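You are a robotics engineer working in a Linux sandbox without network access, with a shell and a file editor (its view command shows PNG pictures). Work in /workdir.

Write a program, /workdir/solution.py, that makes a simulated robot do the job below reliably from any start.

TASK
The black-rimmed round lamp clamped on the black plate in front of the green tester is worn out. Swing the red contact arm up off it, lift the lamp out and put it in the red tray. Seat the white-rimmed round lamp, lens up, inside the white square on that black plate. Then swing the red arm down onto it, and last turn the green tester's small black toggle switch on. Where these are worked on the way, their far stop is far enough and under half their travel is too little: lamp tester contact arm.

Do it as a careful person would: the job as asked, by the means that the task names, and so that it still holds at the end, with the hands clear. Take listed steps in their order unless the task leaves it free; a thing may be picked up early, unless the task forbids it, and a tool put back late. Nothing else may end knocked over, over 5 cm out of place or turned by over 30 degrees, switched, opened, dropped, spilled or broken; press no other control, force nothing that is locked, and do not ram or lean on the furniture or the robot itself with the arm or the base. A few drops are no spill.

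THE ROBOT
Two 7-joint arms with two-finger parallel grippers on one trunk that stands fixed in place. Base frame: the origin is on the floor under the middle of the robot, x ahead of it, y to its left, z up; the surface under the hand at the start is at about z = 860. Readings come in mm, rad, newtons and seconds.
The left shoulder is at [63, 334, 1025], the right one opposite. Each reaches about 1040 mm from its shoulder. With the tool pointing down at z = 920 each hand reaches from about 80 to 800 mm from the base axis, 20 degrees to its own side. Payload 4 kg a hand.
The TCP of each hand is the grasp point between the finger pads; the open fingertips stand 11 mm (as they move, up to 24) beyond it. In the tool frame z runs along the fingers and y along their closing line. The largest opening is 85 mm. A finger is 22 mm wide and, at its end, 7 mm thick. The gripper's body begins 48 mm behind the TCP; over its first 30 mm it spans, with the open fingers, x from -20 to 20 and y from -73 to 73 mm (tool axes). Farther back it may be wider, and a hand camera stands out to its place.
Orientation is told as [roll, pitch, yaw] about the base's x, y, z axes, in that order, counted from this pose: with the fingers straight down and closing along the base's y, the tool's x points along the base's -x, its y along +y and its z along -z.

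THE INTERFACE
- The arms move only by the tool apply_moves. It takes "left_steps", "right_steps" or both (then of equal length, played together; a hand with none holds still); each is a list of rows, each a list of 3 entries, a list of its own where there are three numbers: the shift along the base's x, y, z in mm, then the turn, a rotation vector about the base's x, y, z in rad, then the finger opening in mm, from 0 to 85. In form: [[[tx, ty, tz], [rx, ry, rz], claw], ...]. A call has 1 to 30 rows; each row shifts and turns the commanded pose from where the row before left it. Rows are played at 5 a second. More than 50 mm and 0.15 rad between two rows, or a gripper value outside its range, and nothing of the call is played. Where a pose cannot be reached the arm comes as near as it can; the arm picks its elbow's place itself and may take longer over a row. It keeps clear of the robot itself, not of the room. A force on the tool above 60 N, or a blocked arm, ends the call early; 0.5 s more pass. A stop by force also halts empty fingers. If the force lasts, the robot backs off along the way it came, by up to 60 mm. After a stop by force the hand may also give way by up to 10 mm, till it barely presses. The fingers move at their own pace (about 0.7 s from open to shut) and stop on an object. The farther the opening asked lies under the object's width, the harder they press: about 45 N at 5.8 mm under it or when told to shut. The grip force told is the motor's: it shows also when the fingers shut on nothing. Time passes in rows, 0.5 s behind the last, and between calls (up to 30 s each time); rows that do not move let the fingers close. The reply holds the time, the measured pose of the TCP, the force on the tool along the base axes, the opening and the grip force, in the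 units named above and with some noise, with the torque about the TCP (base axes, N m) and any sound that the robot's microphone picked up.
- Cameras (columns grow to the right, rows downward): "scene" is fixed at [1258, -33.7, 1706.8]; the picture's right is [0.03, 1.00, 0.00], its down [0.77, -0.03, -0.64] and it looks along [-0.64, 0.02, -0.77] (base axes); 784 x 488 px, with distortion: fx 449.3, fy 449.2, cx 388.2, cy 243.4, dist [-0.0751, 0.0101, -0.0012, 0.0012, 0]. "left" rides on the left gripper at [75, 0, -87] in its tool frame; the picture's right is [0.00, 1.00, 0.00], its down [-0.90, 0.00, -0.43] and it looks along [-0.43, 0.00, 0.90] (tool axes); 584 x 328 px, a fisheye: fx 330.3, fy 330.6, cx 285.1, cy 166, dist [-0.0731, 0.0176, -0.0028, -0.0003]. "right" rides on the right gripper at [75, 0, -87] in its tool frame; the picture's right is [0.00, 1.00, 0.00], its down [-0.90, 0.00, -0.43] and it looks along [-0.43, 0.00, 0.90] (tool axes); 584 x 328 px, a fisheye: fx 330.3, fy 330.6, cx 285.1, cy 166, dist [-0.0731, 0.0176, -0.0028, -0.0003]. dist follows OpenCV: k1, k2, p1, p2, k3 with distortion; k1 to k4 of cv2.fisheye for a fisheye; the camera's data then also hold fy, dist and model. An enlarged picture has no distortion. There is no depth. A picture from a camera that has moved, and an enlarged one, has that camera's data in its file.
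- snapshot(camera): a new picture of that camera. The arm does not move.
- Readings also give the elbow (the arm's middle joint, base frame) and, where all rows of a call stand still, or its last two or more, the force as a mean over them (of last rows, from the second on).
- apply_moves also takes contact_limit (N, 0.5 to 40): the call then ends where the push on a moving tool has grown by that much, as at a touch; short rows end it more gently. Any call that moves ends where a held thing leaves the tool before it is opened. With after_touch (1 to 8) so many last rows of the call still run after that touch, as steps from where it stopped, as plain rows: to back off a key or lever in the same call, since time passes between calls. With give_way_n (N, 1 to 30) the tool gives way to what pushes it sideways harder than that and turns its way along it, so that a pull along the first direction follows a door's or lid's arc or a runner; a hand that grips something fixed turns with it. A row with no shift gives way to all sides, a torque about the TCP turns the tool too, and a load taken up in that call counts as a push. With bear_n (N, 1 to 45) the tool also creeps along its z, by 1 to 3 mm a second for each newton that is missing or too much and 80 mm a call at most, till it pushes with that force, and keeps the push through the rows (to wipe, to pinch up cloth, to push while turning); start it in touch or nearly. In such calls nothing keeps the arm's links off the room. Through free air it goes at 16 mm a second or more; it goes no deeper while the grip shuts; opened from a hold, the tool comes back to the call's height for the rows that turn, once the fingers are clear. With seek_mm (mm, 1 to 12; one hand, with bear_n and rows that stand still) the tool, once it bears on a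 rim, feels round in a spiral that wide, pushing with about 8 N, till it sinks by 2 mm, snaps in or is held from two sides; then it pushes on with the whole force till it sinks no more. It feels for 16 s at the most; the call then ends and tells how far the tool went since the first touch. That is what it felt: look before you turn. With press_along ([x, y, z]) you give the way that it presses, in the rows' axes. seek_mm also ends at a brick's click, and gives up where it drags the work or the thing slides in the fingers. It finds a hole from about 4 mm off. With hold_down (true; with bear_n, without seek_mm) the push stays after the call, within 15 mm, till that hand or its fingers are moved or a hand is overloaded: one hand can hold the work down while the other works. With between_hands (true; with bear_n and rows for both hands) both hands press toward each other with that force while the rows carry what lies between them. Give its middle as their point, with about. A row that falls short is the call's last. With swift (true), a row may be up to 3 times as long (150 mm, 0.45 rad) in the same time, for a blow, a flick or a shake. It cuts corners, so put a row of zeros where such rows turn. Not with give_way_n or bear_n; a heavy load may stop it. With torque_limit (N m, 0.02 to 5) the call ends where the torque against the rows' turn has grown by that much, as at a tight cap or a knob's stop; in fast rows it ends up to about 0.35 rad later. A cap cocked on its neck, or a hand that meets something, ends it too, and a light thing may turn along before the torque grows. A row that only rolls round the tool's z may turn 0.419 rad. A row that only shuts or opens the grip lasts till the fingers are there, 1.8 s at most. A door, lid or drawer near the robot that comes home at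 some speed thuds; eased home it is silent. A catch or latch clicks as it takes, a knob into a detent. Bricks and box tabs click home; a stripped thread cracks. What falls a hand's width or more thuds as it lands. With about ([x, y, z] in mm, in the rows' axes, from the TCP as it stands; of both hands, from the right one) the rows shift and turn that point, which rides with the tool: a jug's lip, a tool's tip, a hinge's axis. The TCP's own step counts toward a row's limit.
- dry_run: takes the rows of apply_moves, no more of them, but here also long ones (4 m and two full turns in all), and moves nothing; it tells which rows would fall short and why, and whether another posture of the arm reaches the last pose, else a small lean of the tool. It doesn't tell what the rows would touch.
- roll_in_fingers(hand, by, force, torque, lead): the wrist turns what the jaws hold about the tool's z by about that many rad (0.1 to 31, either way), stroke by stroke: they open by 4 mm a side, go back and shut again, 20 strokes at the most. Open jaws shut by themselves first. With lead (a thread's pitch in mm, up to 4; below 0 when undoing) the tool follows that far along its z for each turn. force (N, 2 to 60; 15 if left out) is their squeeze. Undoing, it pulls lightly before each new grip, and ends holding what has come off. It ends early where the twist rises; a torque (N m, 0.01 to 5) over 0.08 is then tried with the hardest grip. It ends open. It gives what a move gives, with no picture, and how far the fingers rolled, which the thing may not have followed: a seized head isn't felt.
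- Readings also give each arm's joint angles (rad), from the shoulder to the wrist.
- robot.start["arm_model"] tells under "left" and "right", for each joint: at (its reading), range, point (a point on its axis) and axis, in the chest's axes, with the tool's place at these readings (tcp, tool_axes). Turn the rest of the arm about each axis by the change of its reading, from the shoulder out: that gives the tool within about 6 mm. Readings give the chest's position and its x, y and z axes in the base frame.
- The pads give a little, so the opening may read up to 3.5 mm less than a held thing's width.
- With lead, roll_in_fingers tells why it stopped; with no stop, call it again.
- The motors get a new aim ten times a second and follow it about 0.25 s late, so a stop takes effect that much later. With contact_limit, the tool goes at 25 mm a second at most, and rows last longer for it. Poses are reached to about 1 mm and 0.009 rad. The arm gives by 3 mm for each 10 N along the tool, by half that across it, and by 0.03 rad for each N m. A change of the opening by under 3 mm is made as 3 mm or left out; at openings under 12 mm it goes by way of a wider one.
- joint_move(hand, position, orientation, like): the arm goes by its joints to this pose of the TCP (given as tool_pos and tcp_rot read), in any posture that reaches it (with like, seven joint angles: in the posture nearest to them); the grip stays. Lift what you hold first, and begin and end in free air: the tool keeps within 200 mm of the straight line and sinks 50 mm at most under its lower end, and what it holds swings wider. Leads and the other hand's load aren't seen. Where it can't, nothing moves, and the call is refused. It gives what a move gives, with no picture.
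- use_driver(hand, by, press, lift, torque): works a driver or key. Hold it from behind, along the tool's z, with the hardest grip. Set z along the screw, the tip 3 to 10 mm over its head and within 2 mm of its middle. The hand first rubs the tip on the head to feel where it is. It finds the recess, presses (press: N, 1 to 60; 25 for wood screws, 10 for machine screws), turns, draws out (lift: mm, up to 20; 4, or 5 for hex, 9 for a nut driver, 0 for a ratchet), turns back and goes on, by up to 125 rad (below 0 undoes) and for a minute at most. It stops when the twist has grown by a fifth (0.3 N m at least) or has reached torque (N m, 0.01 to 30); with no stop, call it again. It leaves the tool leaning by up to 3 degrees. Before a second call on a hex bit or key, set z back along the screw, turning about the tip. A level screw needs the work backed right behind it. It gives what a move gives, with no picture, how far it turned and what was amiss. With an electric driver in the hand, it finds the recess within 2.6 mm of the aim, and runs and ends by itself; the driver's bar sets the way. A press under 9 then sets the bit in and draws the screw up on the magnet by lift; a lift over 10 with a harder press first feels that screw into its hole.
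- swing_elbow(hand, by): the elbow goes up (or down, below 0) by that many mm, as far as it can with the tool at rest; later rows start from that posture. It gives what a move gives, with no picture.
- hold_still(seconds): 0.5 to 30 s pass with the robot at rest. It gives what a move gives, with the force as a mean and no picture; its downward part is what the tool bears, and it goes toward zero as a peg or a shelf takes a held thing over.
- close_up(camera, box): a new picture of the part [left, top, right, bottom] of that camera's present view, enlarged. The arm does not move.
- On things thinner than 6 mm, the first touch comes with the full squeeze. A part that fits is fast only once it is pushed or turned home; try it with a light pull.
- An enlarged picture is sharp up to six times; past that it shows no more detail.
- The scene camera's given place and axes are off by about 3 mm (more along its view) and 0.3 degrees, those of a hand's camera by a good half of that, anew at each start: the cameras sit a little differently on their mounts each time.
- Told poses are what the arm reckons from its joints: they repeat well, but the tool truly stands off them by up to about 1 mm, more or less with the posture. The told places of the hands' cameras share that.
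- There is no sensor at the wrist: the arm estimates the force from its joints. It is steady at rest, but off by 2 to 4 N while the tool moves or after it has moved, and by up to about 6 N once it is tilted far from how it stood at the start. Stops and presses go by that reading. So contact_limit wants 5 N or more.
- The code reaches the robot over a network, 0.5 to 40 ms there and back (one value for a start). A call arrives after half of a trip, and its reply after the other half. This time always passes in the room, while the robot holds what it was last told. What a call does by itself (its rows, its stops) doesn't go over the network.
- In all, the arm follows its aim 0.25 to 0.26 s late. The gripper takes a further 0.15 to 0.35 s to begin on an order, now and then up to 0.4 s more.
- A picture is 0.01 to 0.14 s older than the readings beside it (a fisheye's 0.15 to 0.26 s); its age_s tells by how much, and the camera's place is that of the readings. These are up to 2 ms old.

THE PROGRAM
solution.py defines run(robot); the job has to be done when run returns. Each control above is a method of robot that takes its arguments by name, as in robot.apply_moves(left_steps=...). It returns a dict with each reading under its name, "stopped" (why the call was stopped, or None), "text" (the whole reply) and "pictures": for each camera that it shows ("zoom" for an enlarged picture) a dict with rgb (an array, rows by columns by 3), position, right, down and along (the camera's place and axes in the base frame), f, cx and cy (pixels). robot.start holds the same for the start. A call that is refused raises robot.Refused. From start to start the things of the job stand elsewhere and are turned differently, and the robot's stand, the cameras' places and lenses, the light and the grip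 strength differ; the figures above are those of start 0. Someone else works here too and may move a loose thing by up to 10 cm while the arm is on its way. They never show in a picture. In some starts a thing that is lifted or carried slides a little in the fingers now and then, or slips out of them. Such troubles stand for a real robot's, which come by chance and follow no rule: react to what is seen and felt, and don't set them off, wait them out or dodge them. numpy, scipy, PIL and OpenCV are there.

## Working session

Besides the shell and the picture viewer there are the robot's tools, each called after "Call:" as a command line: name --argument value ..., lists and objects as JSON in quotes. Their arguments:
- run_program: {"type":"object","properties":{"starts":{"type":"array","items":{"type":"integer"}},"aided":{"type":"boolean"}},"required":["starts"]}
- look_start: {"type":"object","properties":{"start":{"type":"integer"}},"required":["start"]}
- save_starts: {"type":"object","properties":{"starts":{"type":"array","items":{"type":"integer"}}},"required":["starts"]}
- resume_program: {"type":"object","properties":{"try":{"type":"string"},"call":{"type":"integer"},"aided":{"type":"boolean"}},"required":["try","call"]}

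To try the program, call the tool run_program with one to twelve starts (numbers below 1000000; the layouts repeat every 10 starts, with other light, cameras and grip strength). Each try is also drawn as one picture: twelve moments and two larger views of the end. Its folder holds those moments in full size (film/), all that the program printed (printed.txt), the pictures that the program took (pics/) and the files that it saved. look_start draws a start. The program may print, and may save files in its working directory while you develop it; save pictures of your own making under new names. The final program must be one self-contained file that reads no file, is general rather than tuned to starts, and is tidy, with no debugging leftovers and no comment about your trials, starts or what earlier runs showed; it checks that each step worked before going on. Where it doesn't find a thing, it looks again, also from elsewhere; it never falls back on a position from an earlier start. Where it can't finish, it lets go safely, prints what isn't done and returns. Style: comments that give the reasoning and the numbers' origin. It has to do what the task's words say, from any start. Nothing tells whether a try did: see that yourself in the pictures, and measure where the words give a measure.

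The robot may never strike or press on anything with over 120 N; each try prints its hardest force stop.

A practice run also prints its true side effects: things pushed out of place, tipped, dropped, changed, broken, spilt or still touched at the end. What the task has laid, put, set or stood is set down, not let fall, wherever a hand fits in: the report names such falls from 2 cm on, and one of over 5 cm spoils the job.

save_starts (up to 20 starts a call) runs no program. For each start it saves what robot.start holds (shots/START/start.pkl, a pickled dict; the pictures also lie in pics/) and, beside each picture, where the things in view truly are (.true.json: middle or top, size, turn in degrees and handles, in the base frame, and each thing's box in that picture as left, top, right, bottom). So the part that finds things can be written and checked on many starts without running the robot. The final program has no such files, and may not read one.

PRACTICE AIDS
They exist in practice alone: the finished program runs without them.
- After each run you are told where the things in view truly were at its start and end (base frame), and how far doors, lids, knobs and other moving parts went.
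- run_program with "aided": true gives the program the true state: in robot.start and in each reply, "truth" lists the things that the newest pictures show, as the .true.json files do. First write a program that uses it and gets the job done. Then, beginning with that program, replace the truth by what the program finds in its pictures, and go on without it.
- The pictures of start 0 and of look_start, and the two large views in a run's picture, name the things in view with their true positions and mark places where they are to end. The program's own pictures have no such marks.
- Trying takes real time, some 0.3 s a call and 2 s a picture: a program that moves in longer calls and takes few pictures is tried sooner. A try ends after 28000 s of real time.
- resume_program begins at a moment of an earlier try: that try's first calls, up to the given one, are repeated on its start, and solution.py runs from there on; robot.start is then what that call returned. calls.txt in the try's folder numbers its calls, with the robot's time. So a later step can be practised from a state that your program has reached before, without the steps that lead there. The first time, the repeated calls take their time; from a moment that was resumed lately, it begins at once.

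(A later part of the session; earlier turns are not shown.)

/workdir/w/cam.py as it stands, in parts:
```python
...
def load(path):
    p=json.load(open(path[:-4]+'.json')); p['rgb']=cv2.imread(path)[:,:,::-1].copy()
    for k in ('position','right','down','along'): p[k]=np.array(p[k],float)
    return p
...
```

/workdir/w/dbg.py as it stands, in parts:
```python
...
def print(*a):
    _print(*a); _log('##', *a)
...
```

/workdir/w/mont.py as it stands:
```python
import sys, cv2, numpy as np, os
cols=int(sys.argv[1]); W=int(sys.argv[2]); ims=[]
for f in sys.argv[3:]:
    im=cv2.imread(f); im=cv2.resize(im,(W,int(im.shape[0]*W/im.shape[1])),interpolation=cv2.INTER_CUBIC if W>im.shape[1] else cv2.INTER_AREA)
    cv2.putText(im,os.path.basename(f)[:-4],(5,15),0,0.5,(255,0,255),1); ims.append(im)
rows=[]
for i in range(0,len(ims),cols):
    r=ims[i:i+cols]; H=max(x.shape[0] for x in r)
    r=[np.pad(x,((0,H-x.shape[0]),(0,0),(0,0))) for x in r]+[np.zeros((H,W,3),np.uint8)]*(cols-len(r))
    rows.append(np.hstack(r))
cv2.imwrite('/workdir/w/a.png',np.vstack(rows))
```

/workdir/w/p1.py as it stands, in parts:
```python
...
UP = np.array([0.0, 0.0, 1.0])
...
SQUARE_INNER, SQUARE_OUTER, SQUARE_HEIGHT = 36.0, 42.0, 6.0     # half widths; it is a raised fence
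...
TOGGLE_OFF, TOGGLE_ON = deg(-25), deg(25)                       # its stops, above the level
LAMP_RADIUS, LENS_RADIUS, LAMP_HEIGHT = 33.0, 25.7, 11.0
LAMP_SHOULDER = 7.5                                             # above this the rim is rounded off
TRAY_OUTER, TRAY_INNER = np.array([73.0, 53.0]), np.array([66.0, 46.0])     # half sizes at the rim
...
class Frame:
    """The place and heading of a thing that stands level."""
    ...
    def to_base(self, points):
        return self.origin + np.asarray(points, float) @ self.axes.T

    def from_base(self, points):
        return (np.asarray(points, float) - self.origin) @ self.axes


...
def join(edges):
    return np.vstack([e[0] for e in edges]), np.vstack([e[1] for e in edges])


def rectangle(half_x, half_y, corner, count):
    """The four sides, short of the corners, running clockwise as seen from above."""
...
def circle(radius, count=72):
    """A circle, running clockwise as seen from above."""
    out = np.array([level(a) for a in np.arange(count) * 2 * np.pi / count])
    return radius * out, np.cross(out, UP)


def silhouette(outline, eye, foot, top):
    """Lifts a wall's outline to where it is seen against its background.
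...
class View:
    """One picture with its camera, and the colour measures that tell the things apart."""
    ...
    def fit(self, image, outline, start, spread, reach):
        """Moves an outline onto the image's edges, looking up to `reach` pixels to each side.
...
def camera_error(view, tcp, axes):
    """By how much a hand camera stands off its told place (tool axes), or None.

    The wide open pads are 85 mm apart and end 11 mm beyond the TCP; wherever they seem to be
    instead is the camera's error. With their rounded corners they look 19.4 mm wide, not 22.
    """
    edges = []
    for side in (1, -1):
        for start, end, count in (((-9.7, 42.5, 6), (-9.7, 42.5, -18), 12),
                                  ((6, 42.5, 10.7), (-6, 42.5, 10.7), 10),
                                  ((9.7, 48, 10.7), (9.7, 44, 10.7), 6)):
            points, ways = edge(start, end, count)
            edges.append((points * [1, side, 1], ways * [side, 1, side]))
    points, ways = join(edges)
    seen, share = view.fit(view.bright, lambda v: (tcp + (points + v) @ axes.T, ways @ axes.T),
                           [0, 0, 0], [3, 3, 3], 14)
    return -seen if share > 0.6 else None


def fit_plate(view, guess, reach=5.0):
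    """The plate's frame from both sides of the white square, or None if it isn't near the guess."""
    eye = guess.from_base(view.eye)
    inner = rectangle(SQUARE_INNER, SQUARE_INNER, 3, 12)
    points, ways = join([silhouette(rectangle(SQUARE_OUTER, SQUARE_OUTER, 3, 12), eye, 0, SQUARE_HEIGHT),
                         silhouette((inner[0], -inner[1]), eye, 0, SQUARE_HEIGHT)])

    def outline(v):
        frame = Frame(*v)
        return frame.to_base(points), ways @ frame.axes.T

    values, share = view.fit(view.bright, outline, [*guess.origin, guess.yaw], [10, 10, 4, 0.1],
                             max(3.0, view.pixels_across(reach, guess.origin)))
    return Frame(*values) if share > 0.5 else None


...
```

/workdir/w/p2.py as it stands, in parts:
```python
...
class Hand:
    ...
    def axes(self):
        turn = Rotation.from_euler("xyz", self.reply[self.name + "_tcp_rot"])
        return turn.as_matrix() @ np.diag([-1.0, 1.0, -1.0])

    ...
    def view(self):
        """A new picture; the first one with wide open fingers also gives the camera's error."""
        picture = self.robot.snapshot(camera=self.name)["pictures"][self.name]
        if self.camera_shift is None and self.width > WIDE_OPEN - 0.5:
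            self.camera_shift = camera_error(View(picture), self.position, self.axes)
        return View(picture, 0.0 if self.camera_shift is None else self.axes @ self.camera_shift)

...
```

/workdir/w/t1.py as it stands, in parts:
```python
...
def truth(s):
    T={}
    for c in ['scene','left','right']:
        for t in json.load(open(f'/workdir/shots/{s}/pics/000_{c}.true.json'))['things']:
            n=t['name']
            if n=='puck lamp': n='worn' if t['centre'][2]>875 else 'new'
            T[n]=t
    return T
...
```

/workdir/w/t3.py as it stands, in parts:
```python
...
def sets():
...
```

View /workdir/w/a.png

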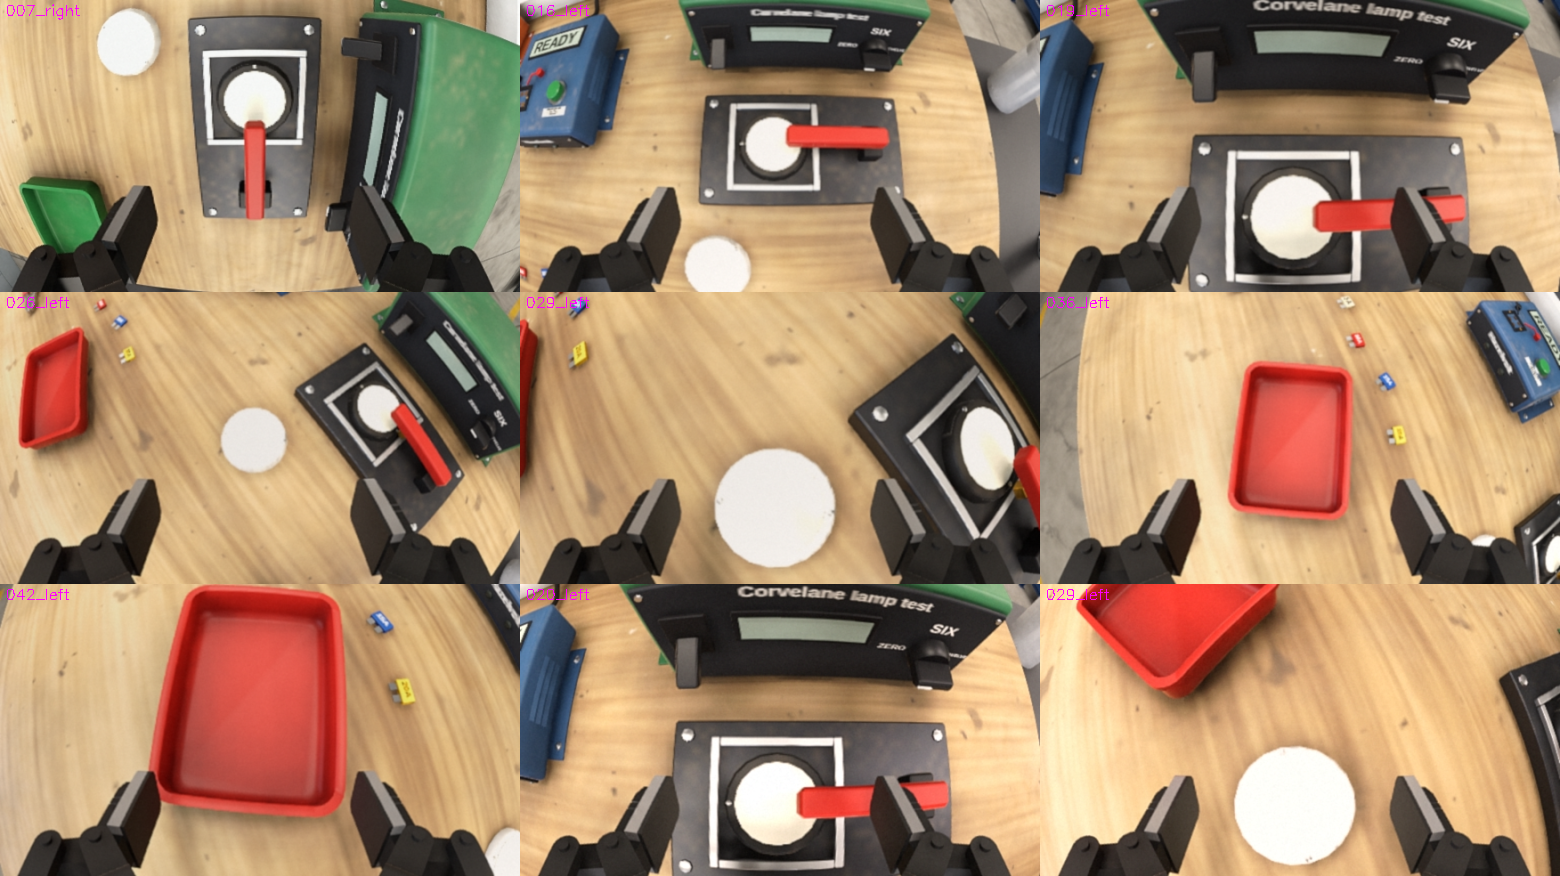

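```bash
cd /workdir/w; cat > t4.py <<'E'
from t3 import *
np.set_printoptions(precision=2)
for s,T,err,e2,vs in sets():
    N=np.array(T['lamp tester nest']['top']); W=np.array(T['new']['centre'])-[0,0,5.5]; W[2]=860; out=[s]
    for v in vs[:3]:
        pts,ways=S.circle(1.)
        val,sh=v.fit(v.pale,lambda q:(N+[q[0],q[1],11]+pts*q[2],ways),[0,0,25.5],[10,10,5],5); out+=['w',val]
    for v in vs[3:5]:
        val,sh=v.fit(v.white,lambda q:(W+[q[0],q[1],4]+pts*q[2],ways),[0,0,33],[10,10,5],5); out+=['n',val]
    print(*out); out=[]
    for v in vs[:3]:
        for sign,r,im in ((1,42,v.bright),(-1,36,v.bright)):
            pts,ways=S.rectangle(1,1,0.1,12)
            val,sh=v.fit(im,lambda q:(N+[q[0],q[1],3]+pts*q[2],sign*ways),[0,0,r],[10,10,5],5); out+=[val,round(sh,2)]
    print('    ',*out)
E
python3 t4.py
python3 - <<'E'
import cv2,numpy as np,glob
fs=sorted(glob.glob('/workdir/runs/007_start3/pics/*left.png'))
a=cv2.imread(fs[2])[150:328,170:400]; b=cv2.imread(fs[4])[150:328,170:400]
c=cv2.imread('/workdir/runs/006_start0/pics/023_left.png')[0:130,190:400]
d=cv2.imread(sorted(glob.glob('/workdir/runs/007_start4/pics/*left.png'))[4])[60:220,400:584]
r=lambda x:cv2.resize(x,(760,580),interpolation=cv2.INTER_CUBIC)
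b=np.clip((b.astype(float)-150)*2.4,0,255).astype(np.uint8)
cv2.imwrite('/workdir/w/a.png',np.vstack([np.hstack([r(a),r(b)]),np.hstack([r(c),r(d)])]))
E
```

```text
0 w [-1.41  1.37 25.03] w [ 1.05 -1.92 25.36] w [ 0.31 -0.88 25.15] n [ 1.06 -0.34 32.85] n [ 0.57 -0.51 32.36]
     [-2.    1.57 42.03] 0.96 [-1.84  1.47 36.8 ] 0.96 [ 1.15 -2.42 42.51] 0.94 [ 1.03 -2.46 36.75] 0.94 [ 0.19 -0.83 42.5 ] 0.96 [ 0.24 -0.86 37.11] 0.94
1 w [ 1.93 -1.84 24.86] w [ 0.45 -1.74 25.11] w [-0.17 -1.58 25.13] n [ 0.93 -0.25 32.7 ] n [ 0.81 -0.76 32.28]
     [ 1.32 -1.71 41.91] 0.96 [ 1.38 -1.73 36.66] 0.96 [ 0.34 -1.98 42.37] 0.94 [ 0.36 -1.78 36.5 ] 0.94 [-0.17 -1.55 42.39] 0.96 [-0.15 -1.39 36.98] 0.94
2 w [ 3.48  0.66 25.06] w [ 1.65 -1.11 25.19] w [ 0.97 -0.78 25.09] n [ 2.45  0.57 32.79] n [ 1.7   0.16 32.29]
     [ 2.8   0.81 42.1 ] 0.96 [ 3.15  0.71 36.56] 0.96 [ 1.62 -1.36 42.35] 0.94 [ 1.58 -1.26 36.58] 0.94 [ 0.91 -0.55 42.32] 0.96 [ 1.03 -0.6  36.86] 0.94
3 w [ 0.29 -2.3  25.12] w [-2.06 -2.35 25.1 ] w [-1.93 -1.91 25.  ] n [-1.28 -2.23 32.53] n [-0.77 -2.19 32.  ]
     [-0.14 -2.19 42.15] 0.96 [-0.44 -2.34 36.61] 0.96 [-2.1  -2.72 42.13] 0.94 [-2.13 -2.65 36.44] 0.94 [-2.04 -1.69 42.2 ] 0.96 [-1.92 -1.93 36.7 ] 0.94
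4 w [-1.61  0.05 24.99] w [ 0.77 -0.81 25.22] w [ 0.23 -0.17 25.15] n [ 0.97  0.06 32.78] n [ 0.43 -0.27 32.21]
     [-1.97 -0.08 41.91] 0.96 [-2.21 -0.11 36.56] 0.96 [ 0.61 -1.22 42.32] 0.94 [ 0.69 -1.   36.53] 0.94 [ 0.21  0.05 42.42] 0.96 [ 0.29 -0.05 36.82] 0.94
8 w [-1.17  0.22 24.81] w [ 0.28 -1.04 25.2 ] w [ 0.29 -0.57 25.02] n [ 1.25  0.14 32.86] n [ 0.76 -0.13 32.26]
     [-1.84  0.31 41.63] 0.96 [-1.74  0.22 36.41] 0.96 [ 0.36 -1.26 42.28] 0.94 [ 0.29 -1.41 36.62] 0.94 [ 0.29 -0.33 42.25] 0.96 [ 0.33 -0.35 36.92] 0.94
```

View /workdir/w/a.png

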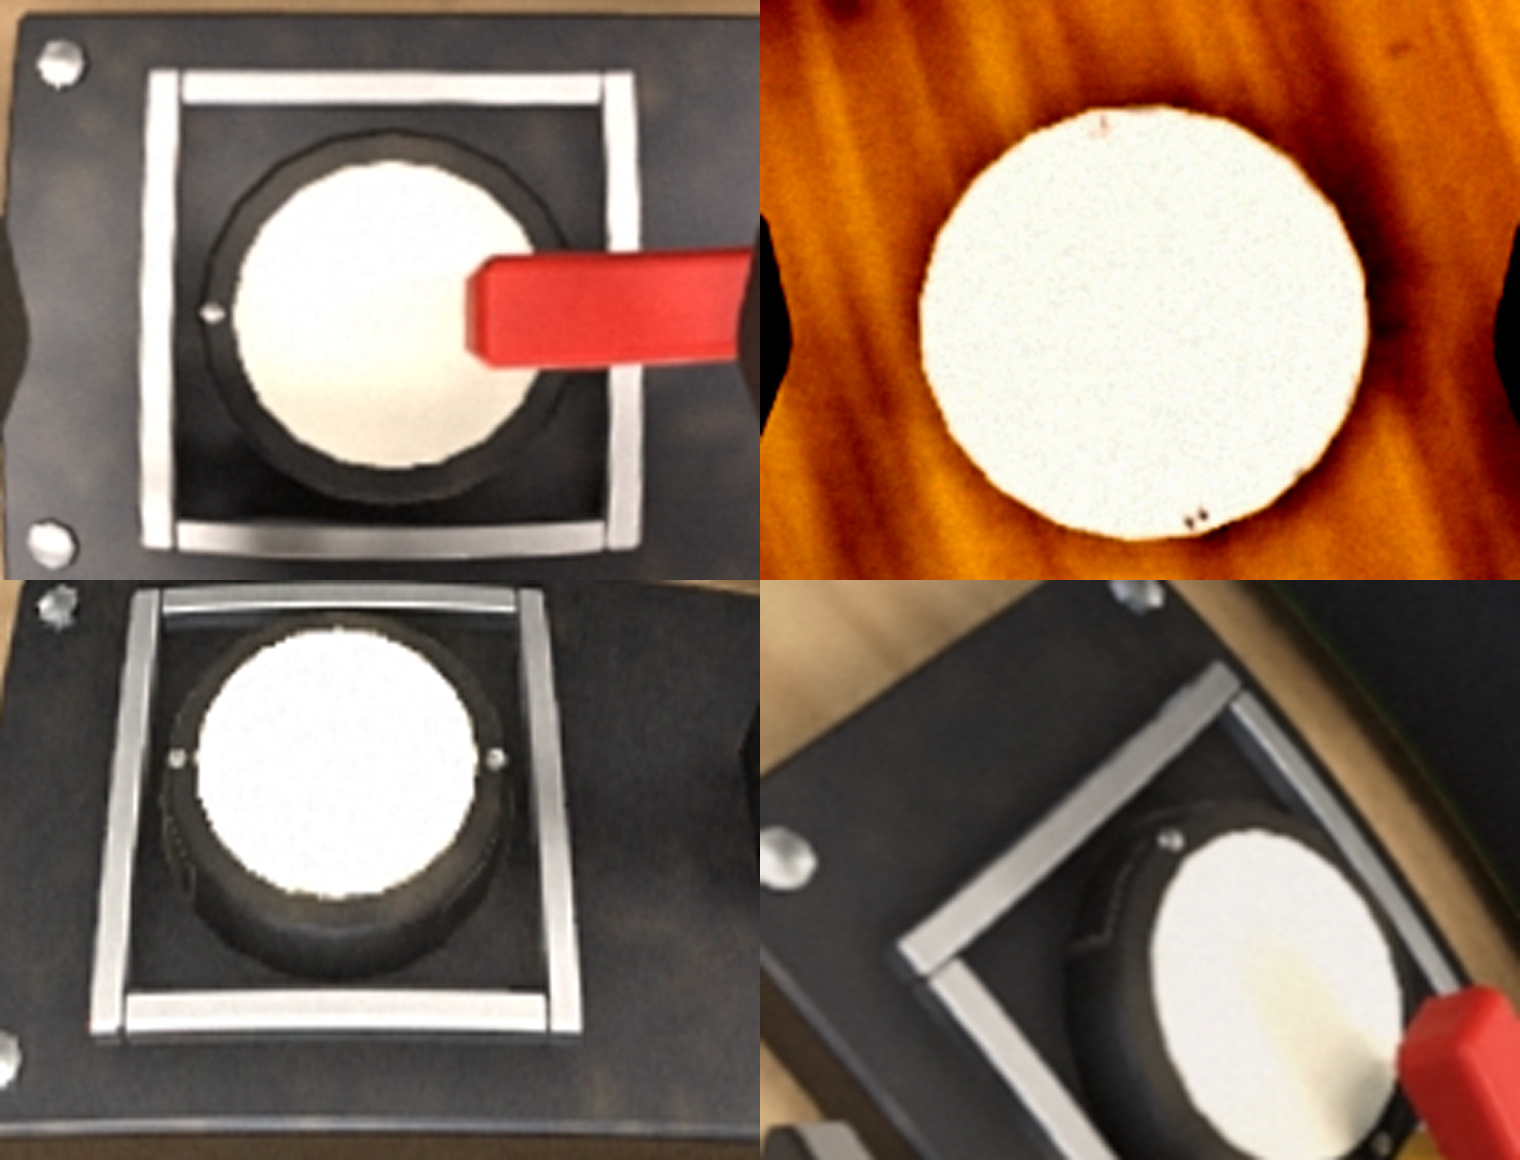

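```bash
cd /workdir/w; python3 - <<'E'
s=open('/workdir/w/p1.py').read()
s=s.replace('''LAMP_RADIUS, LENS_RADIUS, LAMP_HEIGHT = 33.0, 25.7, 11.0
LAMP_SHOULDER = 7.5                                             # above this the rim is rounded off''','''LAMP_RADIUS, LENS_RADIUS, LAMP_HEIGHT = 32.3, 25.1, 11.0
LAMP_SHOULDER = 4.5                                             # above this the rim draws in''')
s=s.replace('''    """The plate's frame from both sides of the white square, or None if it isn't near the guess."""
    eye = guess.from_base(view.eye)
    inner = rectangle(SQUARE_INNER, SQUARE_INNER, 3, 12)
    points, ways = join([silhouette(rectangle(SQUARE_OUTER, SQUARE_OUTER, 3, 12), eye, 0, SQUARE_HEIGHT),
                         silhouette((inner[0], -inner[1]), eye, 0, SQUARE_HEIGHT)])

    def outline(v):
        frame = Frame(*v)
        return frame.to_base(points), ways @ frame.axes.T
''','''    """The plate's frame from both edges of the white square's top, or None if it isn't near the guess."""
    inner = rectangle(SQUARE_INNER, SQUARE_INNER, 3, 12)
    points, ways = join([rectangle(SQUARE_OUTER, SQUARE_OUTER, 3, 12), (inner[0], -inner[1])])

    def outline(v):
        frame = Frame(*v)
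        return frame.to_base(points + SQUARE_HEIGHT * UP), ways @ frame.axes.T
''')
s=s.replace("return -seen if share > 0.6 else None","return -seen if share > 0.8 else None")
open('/workdir/w/p1.py','w').write(s)
E
python3 t3.py | grep -v '|'; python3 - <<'E'
import sys; sys.path.insert(0,'/workdir/w')
from t1 import *
E=[]
for s in range(20):
    d=pickle.load(open(f'/workdir/shots/{s}/start.pkl','rb'))
    for h in ('left','right'):
        R=Rot.from_euler('xyz',d[h+'_tcp_rot']).as_matrix()@np.diag([-1,1,-1.])
        E.append(S.camera_error(S.View(d['pictures'][h]),np.array(d[h+'_tool_pos']),R))
print(np.mean(E,0),np.std(E,0),min(log)); print(truth(0)['new'],truth(0)['reject tray'],truth(0)['lamp tester switch'],truth(0)['lamp tester contact arm'])
E
cd ..; python3 w/t1.py $(seq 0 19) | cut -c1-200
```

```text
   P [-1.2  1.5 -0.4  0.1] w [-1.5  1.4 -0.3] 6.0 P [ 1.1 -1.3  1.3  0. ] w [ 1.  -1.3  2.2] P [ 0.2 -0.8  0.8  0.1] w [ 0.3 -0.9  0.4] [0.96, 0.9, 0.95, 0.88, 0.95, 0.88]
   n [ 0.4 -0.   3.4] n [ 0.6 -0.5  0.3] T [ 1.2 -0.5  0.6] T [ 0.5 -0.6  0.5] [1.0, 0.99, 1.0, 1.0]
   P [ 1.9 -1.7 -1.1 -0.1] w [ 1.3 -1.8 -1.8] 6.0 P [ 0.4 -1.1 -0.1 -0. ] w [ 0.4 -1.6  0.4] P [-0.2 -1.5  0.1  0.1] w [-0.2 -1.6  0.2] [0.96, 0.9, 0.94, 0.88, 0.95, 0.88]
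   n [ 0.6 -0.1  2.1] n [ 0.8 -0.8 -0.1] T [ 0.9 -0.9  0.4] T [ 0.8 -1.2  0.5] [1.0, 0.99, 1.0, 0.97]
   P [ 3.6  0.7 -0.7 -0. ] w [ 3.5  0.7 -0.1] 7.0 P [ 1.5 -0.5  0.2 -0. ] w [ 1.6 -0.8  1.1] P [ 1.  -0.5 -0.3  0. ] w [ 0.9 -0.8  0.1] [0.96, 0.9, 0.94, 0.88, 0.95, 0.88]
   n [2.  0.8 2.9] n [ 1.7  0.2 -0.1] T [2.2 0.9 0. ] T [ 1.8  0.3 -0.1] [1.0, 0.99, 1.0, 0.91]
   P [ 0.4 -2.3 -0.6 -0.2] w [ 0.4 -2.3  0.3] 7.0 P [-2.1 -2.2 -1.2 -0.2] w [-2.  -2.3  0.2] P [-2.  -1.8 -0.9 -0.2] w [-1.9 -1.9 -0.5] [0.96, 0.9, 0.94, 0.88, 0.95, 0.89]
   n [-1.3 -2.2  1. ] n [-0.8 -2.2 -1.4] T [-1.3 -3.3 -0.2] T [-1.  -3.  -0.3] [1.0, 1.0, 1.0, 1.0]
   P [-1.6 -0.  -1.4  0.1] w [-1.8  0.  -0.7] 7.0 P [ 0.7 -0.3 -0.2 -0.1] w [ 0.8 -0.5  1.2] P [ 0.2  0.  -0.1  0. ] w [ 0.2 -0.2  0.4] [0.96, 0.9, 0.94, 0.88, 0.95, 0.89]
   n [0.6 0.4 2.8] n [ 0.4 -0.3 -0.4] T [ 0.2 -0.2 -0.1] T [ 0.3 -0.3  0.1] [0.96, 1.0, 1.0, 1.0]
   P [-1.7  0.3 -2.7 -0. ] w [-1.9  0.2 -2.2] 6.0 P [ 0.3 -0.5  0.2 -0.1] w [ 0.3 -0.7  1. ] P [ 0.3 -0.3 -0.2 -0. ] w [ 0.3 -0.6 -0.4] [0.96, 0.9, 0.94, 0.88, 0.95, 0.88]
   n [0.7 0.5 3.4] n [ 0.8 -0.1 -0.2] T [ 0.9 -0.2 -0.2] T [ 0.9 -0.5 -0.3] [0.99, 1.0, 1.0, 1.0]
[ 0.1  0.2 -0. ] [1.4 0.9 1.7] 0.84
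{'name': 'puck lamp', 'centre': [616.0, 64.0, 865.0], 'size': [66.0, 66.0, 11.0], 'yaw': 3.0, 'tilt': 0, 'foot_top_z': [860.0, 871.0]} {'name': 'reject tray', 'centre': [931.0, 94.0, 875.0], 'size': [140.0, 100.0, 30.0], 'yaw': -20.0, 'tilt': 0, 'foot_top_z': [860.0, 890.0], 'box': [373, 319, 424, 365]} {'name': 'lamp tester switch', 'centre': [640.0, -250.0, 923.0], 'handles': [[640.0, -242.0, 919.0]], 'moves': 'turns', 'axis': [1.0, 0.0, 0.0], 'pivot': [640.0, -265.0, 930.0], 'now': -25.0, 'shut_open': [-25.0, 25.0], 'box': [247, 280, 266, 292]} {'name': 'lamp tester contact arm', 'centre': [536.0, -175.0, 911.0], 'handles': [[565.0, -175.0, 912.0]], 'moves': 'turns', 'axis': [0.0, 1.0, 0.0], 'pivot': [500.0, -175.0, 910.0], 'now': 88.0, 'shut_open': [0.0, 88.0], 'box': [297, 204, 310, 258]}
0 P [-1.7 -2.   0.2  0.4] [0.97] new [-4.5 -0.3  0.6] [1.0] worn [-2.6 -2.3  0.1] [1.0] T [ 0.1 -1.5  0.6] [1.0] 0.86 0.95 2.4
1 P [-12.1   5.4   0.   -0.2] [0.94] new [-13.7   4.7  -0.1] [0.79] worn [-14.1   5.1  -0.6] [0.96] T [ 0.7  2.5 -0. ] [0.74] 0.88 0.89 2.7
2 P [-0.8 -5.3  0.3 -0.1] [0.96] new [-1.9 -3.4  0.4] [0.94] worn [-2.  -4.3 -0.1] [0.97] T [  0.4 -17.5  -0.1] [0.71] 1.0 0.88 2.7
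3 P [0.6 1.6 0.9 0.4] [0.96] new [-0.9  1.2  0.4] [1.0] worn [-0.7 -0.1  0. ] [1.0] T [2.1 2.4 0.6] [0.99] 0.95 0.95 2.8
4 P [ 5.2 -1.7 -1.1 -0.2] [0.96] new [ 5.6 -1.3  0.5] [0.82] worn [ 5.  -1.6  0.3] [0.9] T [ 6.5 -5.4 -0.1] [0.99] 1.0 0.96 2.7
5 P [ 0.2  1.5  0.6 -0.1] [0.95] new [0.2 2.1 0.6] [1.0] worn [-0.   0.6  0.1] [0.97] T [ 2.4  1.6 -0.1] [1.0] 0.89 0.98 2.7
6 P [-6.3 -1.6 -0.5  0.1] [0.97] new [-8.9 -1.7  0. ] [1.0] worn [-8.1 -2.5 -1.3] [1.0] T [ 1.2  1.7 -0.3] [0.74] 0.96 0.93 2.7
7 P [-0.7 -1.3 -1.   0.2] [0.97] new [-2.4 -1.3  0.1] [1.0] worn [-1.2 -1.5 -0.5] [1.0] T [11.2  1.9  0.3] [0.72] 0.84 0.95 2.7
8 P [-3.4 -0.3  0.1  0. ] [0.95] new [-5.1 -0.5  0.5] [1.0] worn [-4.1 -1.4 -0.3] [1.0] T [-1.3  1.  -0.1] [1.0] 1.0 1.0 2.7
9 P [-0.   3.7 -1.4  0.2] [0.99] new [-1.8  4.  -0. ] [0.85] worn [ 0.9  3.5 -0.4] [0.99] T [ 1.7  2.7 -0. ] [0.75] 1.0 0.84 2.7
10 P [ 1.4 -2.9 -2.6  0. ] [0.96] new [-0.2 -2.3 -0.2] [0.99] worn [-1.8 -4.1 -4.1] [0.92] T [11.2 -4.3  0.8] [0.74] 1.0 0.95 2.7
11 P [ 1.4  3.  -0.4  0.1] [0.94] new [-1.2  3.8  0.2] [0.92] worn [ 0.7  2.5 -0.3] [1.0] T [4.5 3.7 0.2] [1.0] 0.88 0.96 2.8
12 P [ 2.6 -4.6 -7.   0.2] [0.94] new [ 5.6 -6.4  0.2] [0.94] worn [ 5.9 -6.1 -1.2] [1.0] T [  6.3 -21.4   0.3] [0.71] 0.93 0.98 2.3
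13 P [ 4.8  0.5 -0.6 -0.2] [0.93] new [ 5.3 -0.2  0.5] [1.0] worn [ 4.7 -0.4 -0.3] [0.93] T [ 5.4 -0.9 -0.4] [1.0] 0.95 0.95 2.8
14 P [-0.4 -6.8  4.6 -0.1] [0.96] new [-3.9 -9.6  0.4] [1.0] worn [ -4.2 -10.9  -0.2] [1.0] T [ 0.6 -5.1  0.7] [1.0] 1.0 0.89 3.1
15 P [-5.3 -0.1  0.3  0. ] [0.98] new [-5.2  0.4  0.8] [1.0] worn [-5.9 -1.3 -0.2] [1.0] T [-2.1  0.8  0.1] [1.0] 1.0 0.93 3.0
16 P [ 2.8  4.9 -1.3 -0.2] [0.96] new [3.8 4.9 0.5] [1.0] worn [ 2.5  5.1 -0.1] [0.92] T [ 5.4 -0.7 -0.8] [0.75] 0.89 0.91 3.0
17 P [-2.2 -6.9 -0.1  0.1] [0.95] new [-2.7 -6.7  0.6] [1.0] worn [-2.1 -7.3  0.3] [0.94] T [-2.  -6.2  0.5] [1.0] 0.95 0.96 3.1
18 P [-4.4  3.2 -1.2  0. ] [0.95] new [-4.9  2.4  0.6] [1.0] worn [-4.   2.7 -0.2] [0.94] T [-5.3  2.9 -0.1] [1.0] 0.98 0.96 3.1
19 P [-7.8 -2.3 -0.   0.1] [0.97] new [-10.3  -0.6   0.3] [0.94] worn [-8.3 -2.2 -0.1] [1.0] T [ 3.9 -3.5 -0.3] [0.74] 1.0 0.89 3.1
```

```bash
cd /workdir/w; python3 mont.py 3 520 ../runs/006_start0/pics/014_right.png ../runs/006_start2/pics/014_right.png ../runs/003_start0/pics/008_right.png ../runs/003_start0/pics/011_right.png ../runs/003_start0/pics/017_right.png ../runs/003_start0/pics/023_zoom.png; grep -E "swing|end|grip" ../runs/006_start2/printed.txt | head -8 | cut -c1-150;  grep -E "right" ../runs/003_start0/printed.txt | head -18 | cut -c1-150
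```

```text
grip right t 14.4 [511.4 -75.1 925.2] [0. 0.] F [1.0, -1.1, -0.9] T [0.02, -0.02, 0.11] w 15.8 15.9  []
swing right t 15.9 [510.8 -75.2 940.1] [-0.1  0.5] F [6.3, 0.3, -8.3] T [-0.01, -0.36, 0.0] w 15.8 15.9  []
swing right t 17.4 [497.1 -75.1 966.1] [-0.2  0.7] F [8.8, 0.1, -3.3] T [0.05, -0.1, 0.2] w 15.8 16.0  []
swing right t 18.9 [475.9 -75.2 979.7] [-0.2  0.6] F [5.3, -1.3, -2.7] T [0.3, -0.38, 0.02] w 15.8 16.9  []
end right t 21.3 [468.3 -75.3 981.2] [-0.3  0.4] F [1.9, -0.2, -0.3] T [-0.26, 0.05, 0.3] w 15.8 16.8 stopped in row 9 (right hand): []
grip right t 22.6 [467.7 -74.4 982.4] [-0.3  0. ] F [-1.5, 0.2, 0.1] T [0.05, -0.23, 0.17] w 39.6 0.1  []
 right t 9.8 [ 579.4 -174.  1078. ] [ 0.2 -0.2] F [-1.6, -0.2, 0.8] T [-0.01, -0.14, 0.14] w 40.3 0.0 q [0.812, 0.82, 1.403, 0.993, -0.841, 1.847, 0.2
 right t 11.0 [ 562.5 -175.2  970.6] [-0.3  0.3] F [-1.0, 0.8, 0.3] T [0.0, -0.13, -0.09] w 40.3 0.1 q [0.934, 0.89, 1.396, 1.358, -0.88, 1.569, 0.356
 right t 13.3 [ 561.6 -174.7  924. ] [-0.   0.2] F [-0.8, 0.1, 1.7] T [-0.01, -0.09, 0.18] w 40.3 0.0 q [0.942, 0.946, 1.365, 1.438, -0.922, 1.48, 0.4
grip right t 15.4 [ 561.6 -174.3  924. ] [-0.   0.2] F [-0.6, 2.4, 1.6] T [0.09, -0.15, 0.13] w 15.8 17.3 q [0.942, 0.946, 1.363, 1.438, -0.923, 1.48,
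swing right t 16.9 [ 560.7 -174.5  941.6] [0.1 0.3] F [5.9, 3.1, -6.9] T [0.09, -0.34, 0.0] w 15.8 16.8 q [0.946, 0.918, 1.372, 1.417, -0.897, 1.504, 
swing right t 18.4 [ 543.1 -174.6  969.7] [0.1 0.5] F [8.3, 5.2, -4.7] T [0.18, -0.38, -0.12] w 15.8 19.0 q [0.993, 0.866, 1.419, 1.436, -0.859, 1.538
swing right t 19.9 [ 519.  -174.5  981.1] [ 0.1 -0.2] F [8.4, 5.2, -3.3] T [0.07, -0.34, -0.13] w 15.8 19.4 q [1.049, 0.824, 1.445, 1.485, -0.815, 1.5
swing right t 21.4 [ 506.6 -174.5  984.8] [0.1 0.8] F [24.6, 7.5, -5.4] T [0.2, -0.67, -0.14] w 15.8 19.9 q [1.103, 0.805, 1.485, 1.541, -0.808, 1.517
grip right t 23.7 [ 506.6 -174.4  984.8] [-0.  1.] F [-0.2, 0.0, 1.3] T [0.03, -0.15, -0.05] w 39.6 0.1 q [1.103, 0.803, 1.482, 1.543, -0.808, 1.511, 
 right t 24.6 [ 496.  -177.7 1055.4] [ 0.  -0.7] F [-1.7, 0.0, -0.3] T [-0.19, -0.25, -0.02] w 39.6 0.1 q [1.093, 0.726, 1.524, 1.384, -0.721, 1.689, 
 right t 26.6 [ 330.6 -329.6 1179.6] [-0.1  0.2] F [-0.1, 0.0, 0.7] T [0.12, -0.06, -0.06] w 39.6 0.1 q [1.602, 0.38, 2.224, 1.548, -0.312, 1.819, 0.5
```

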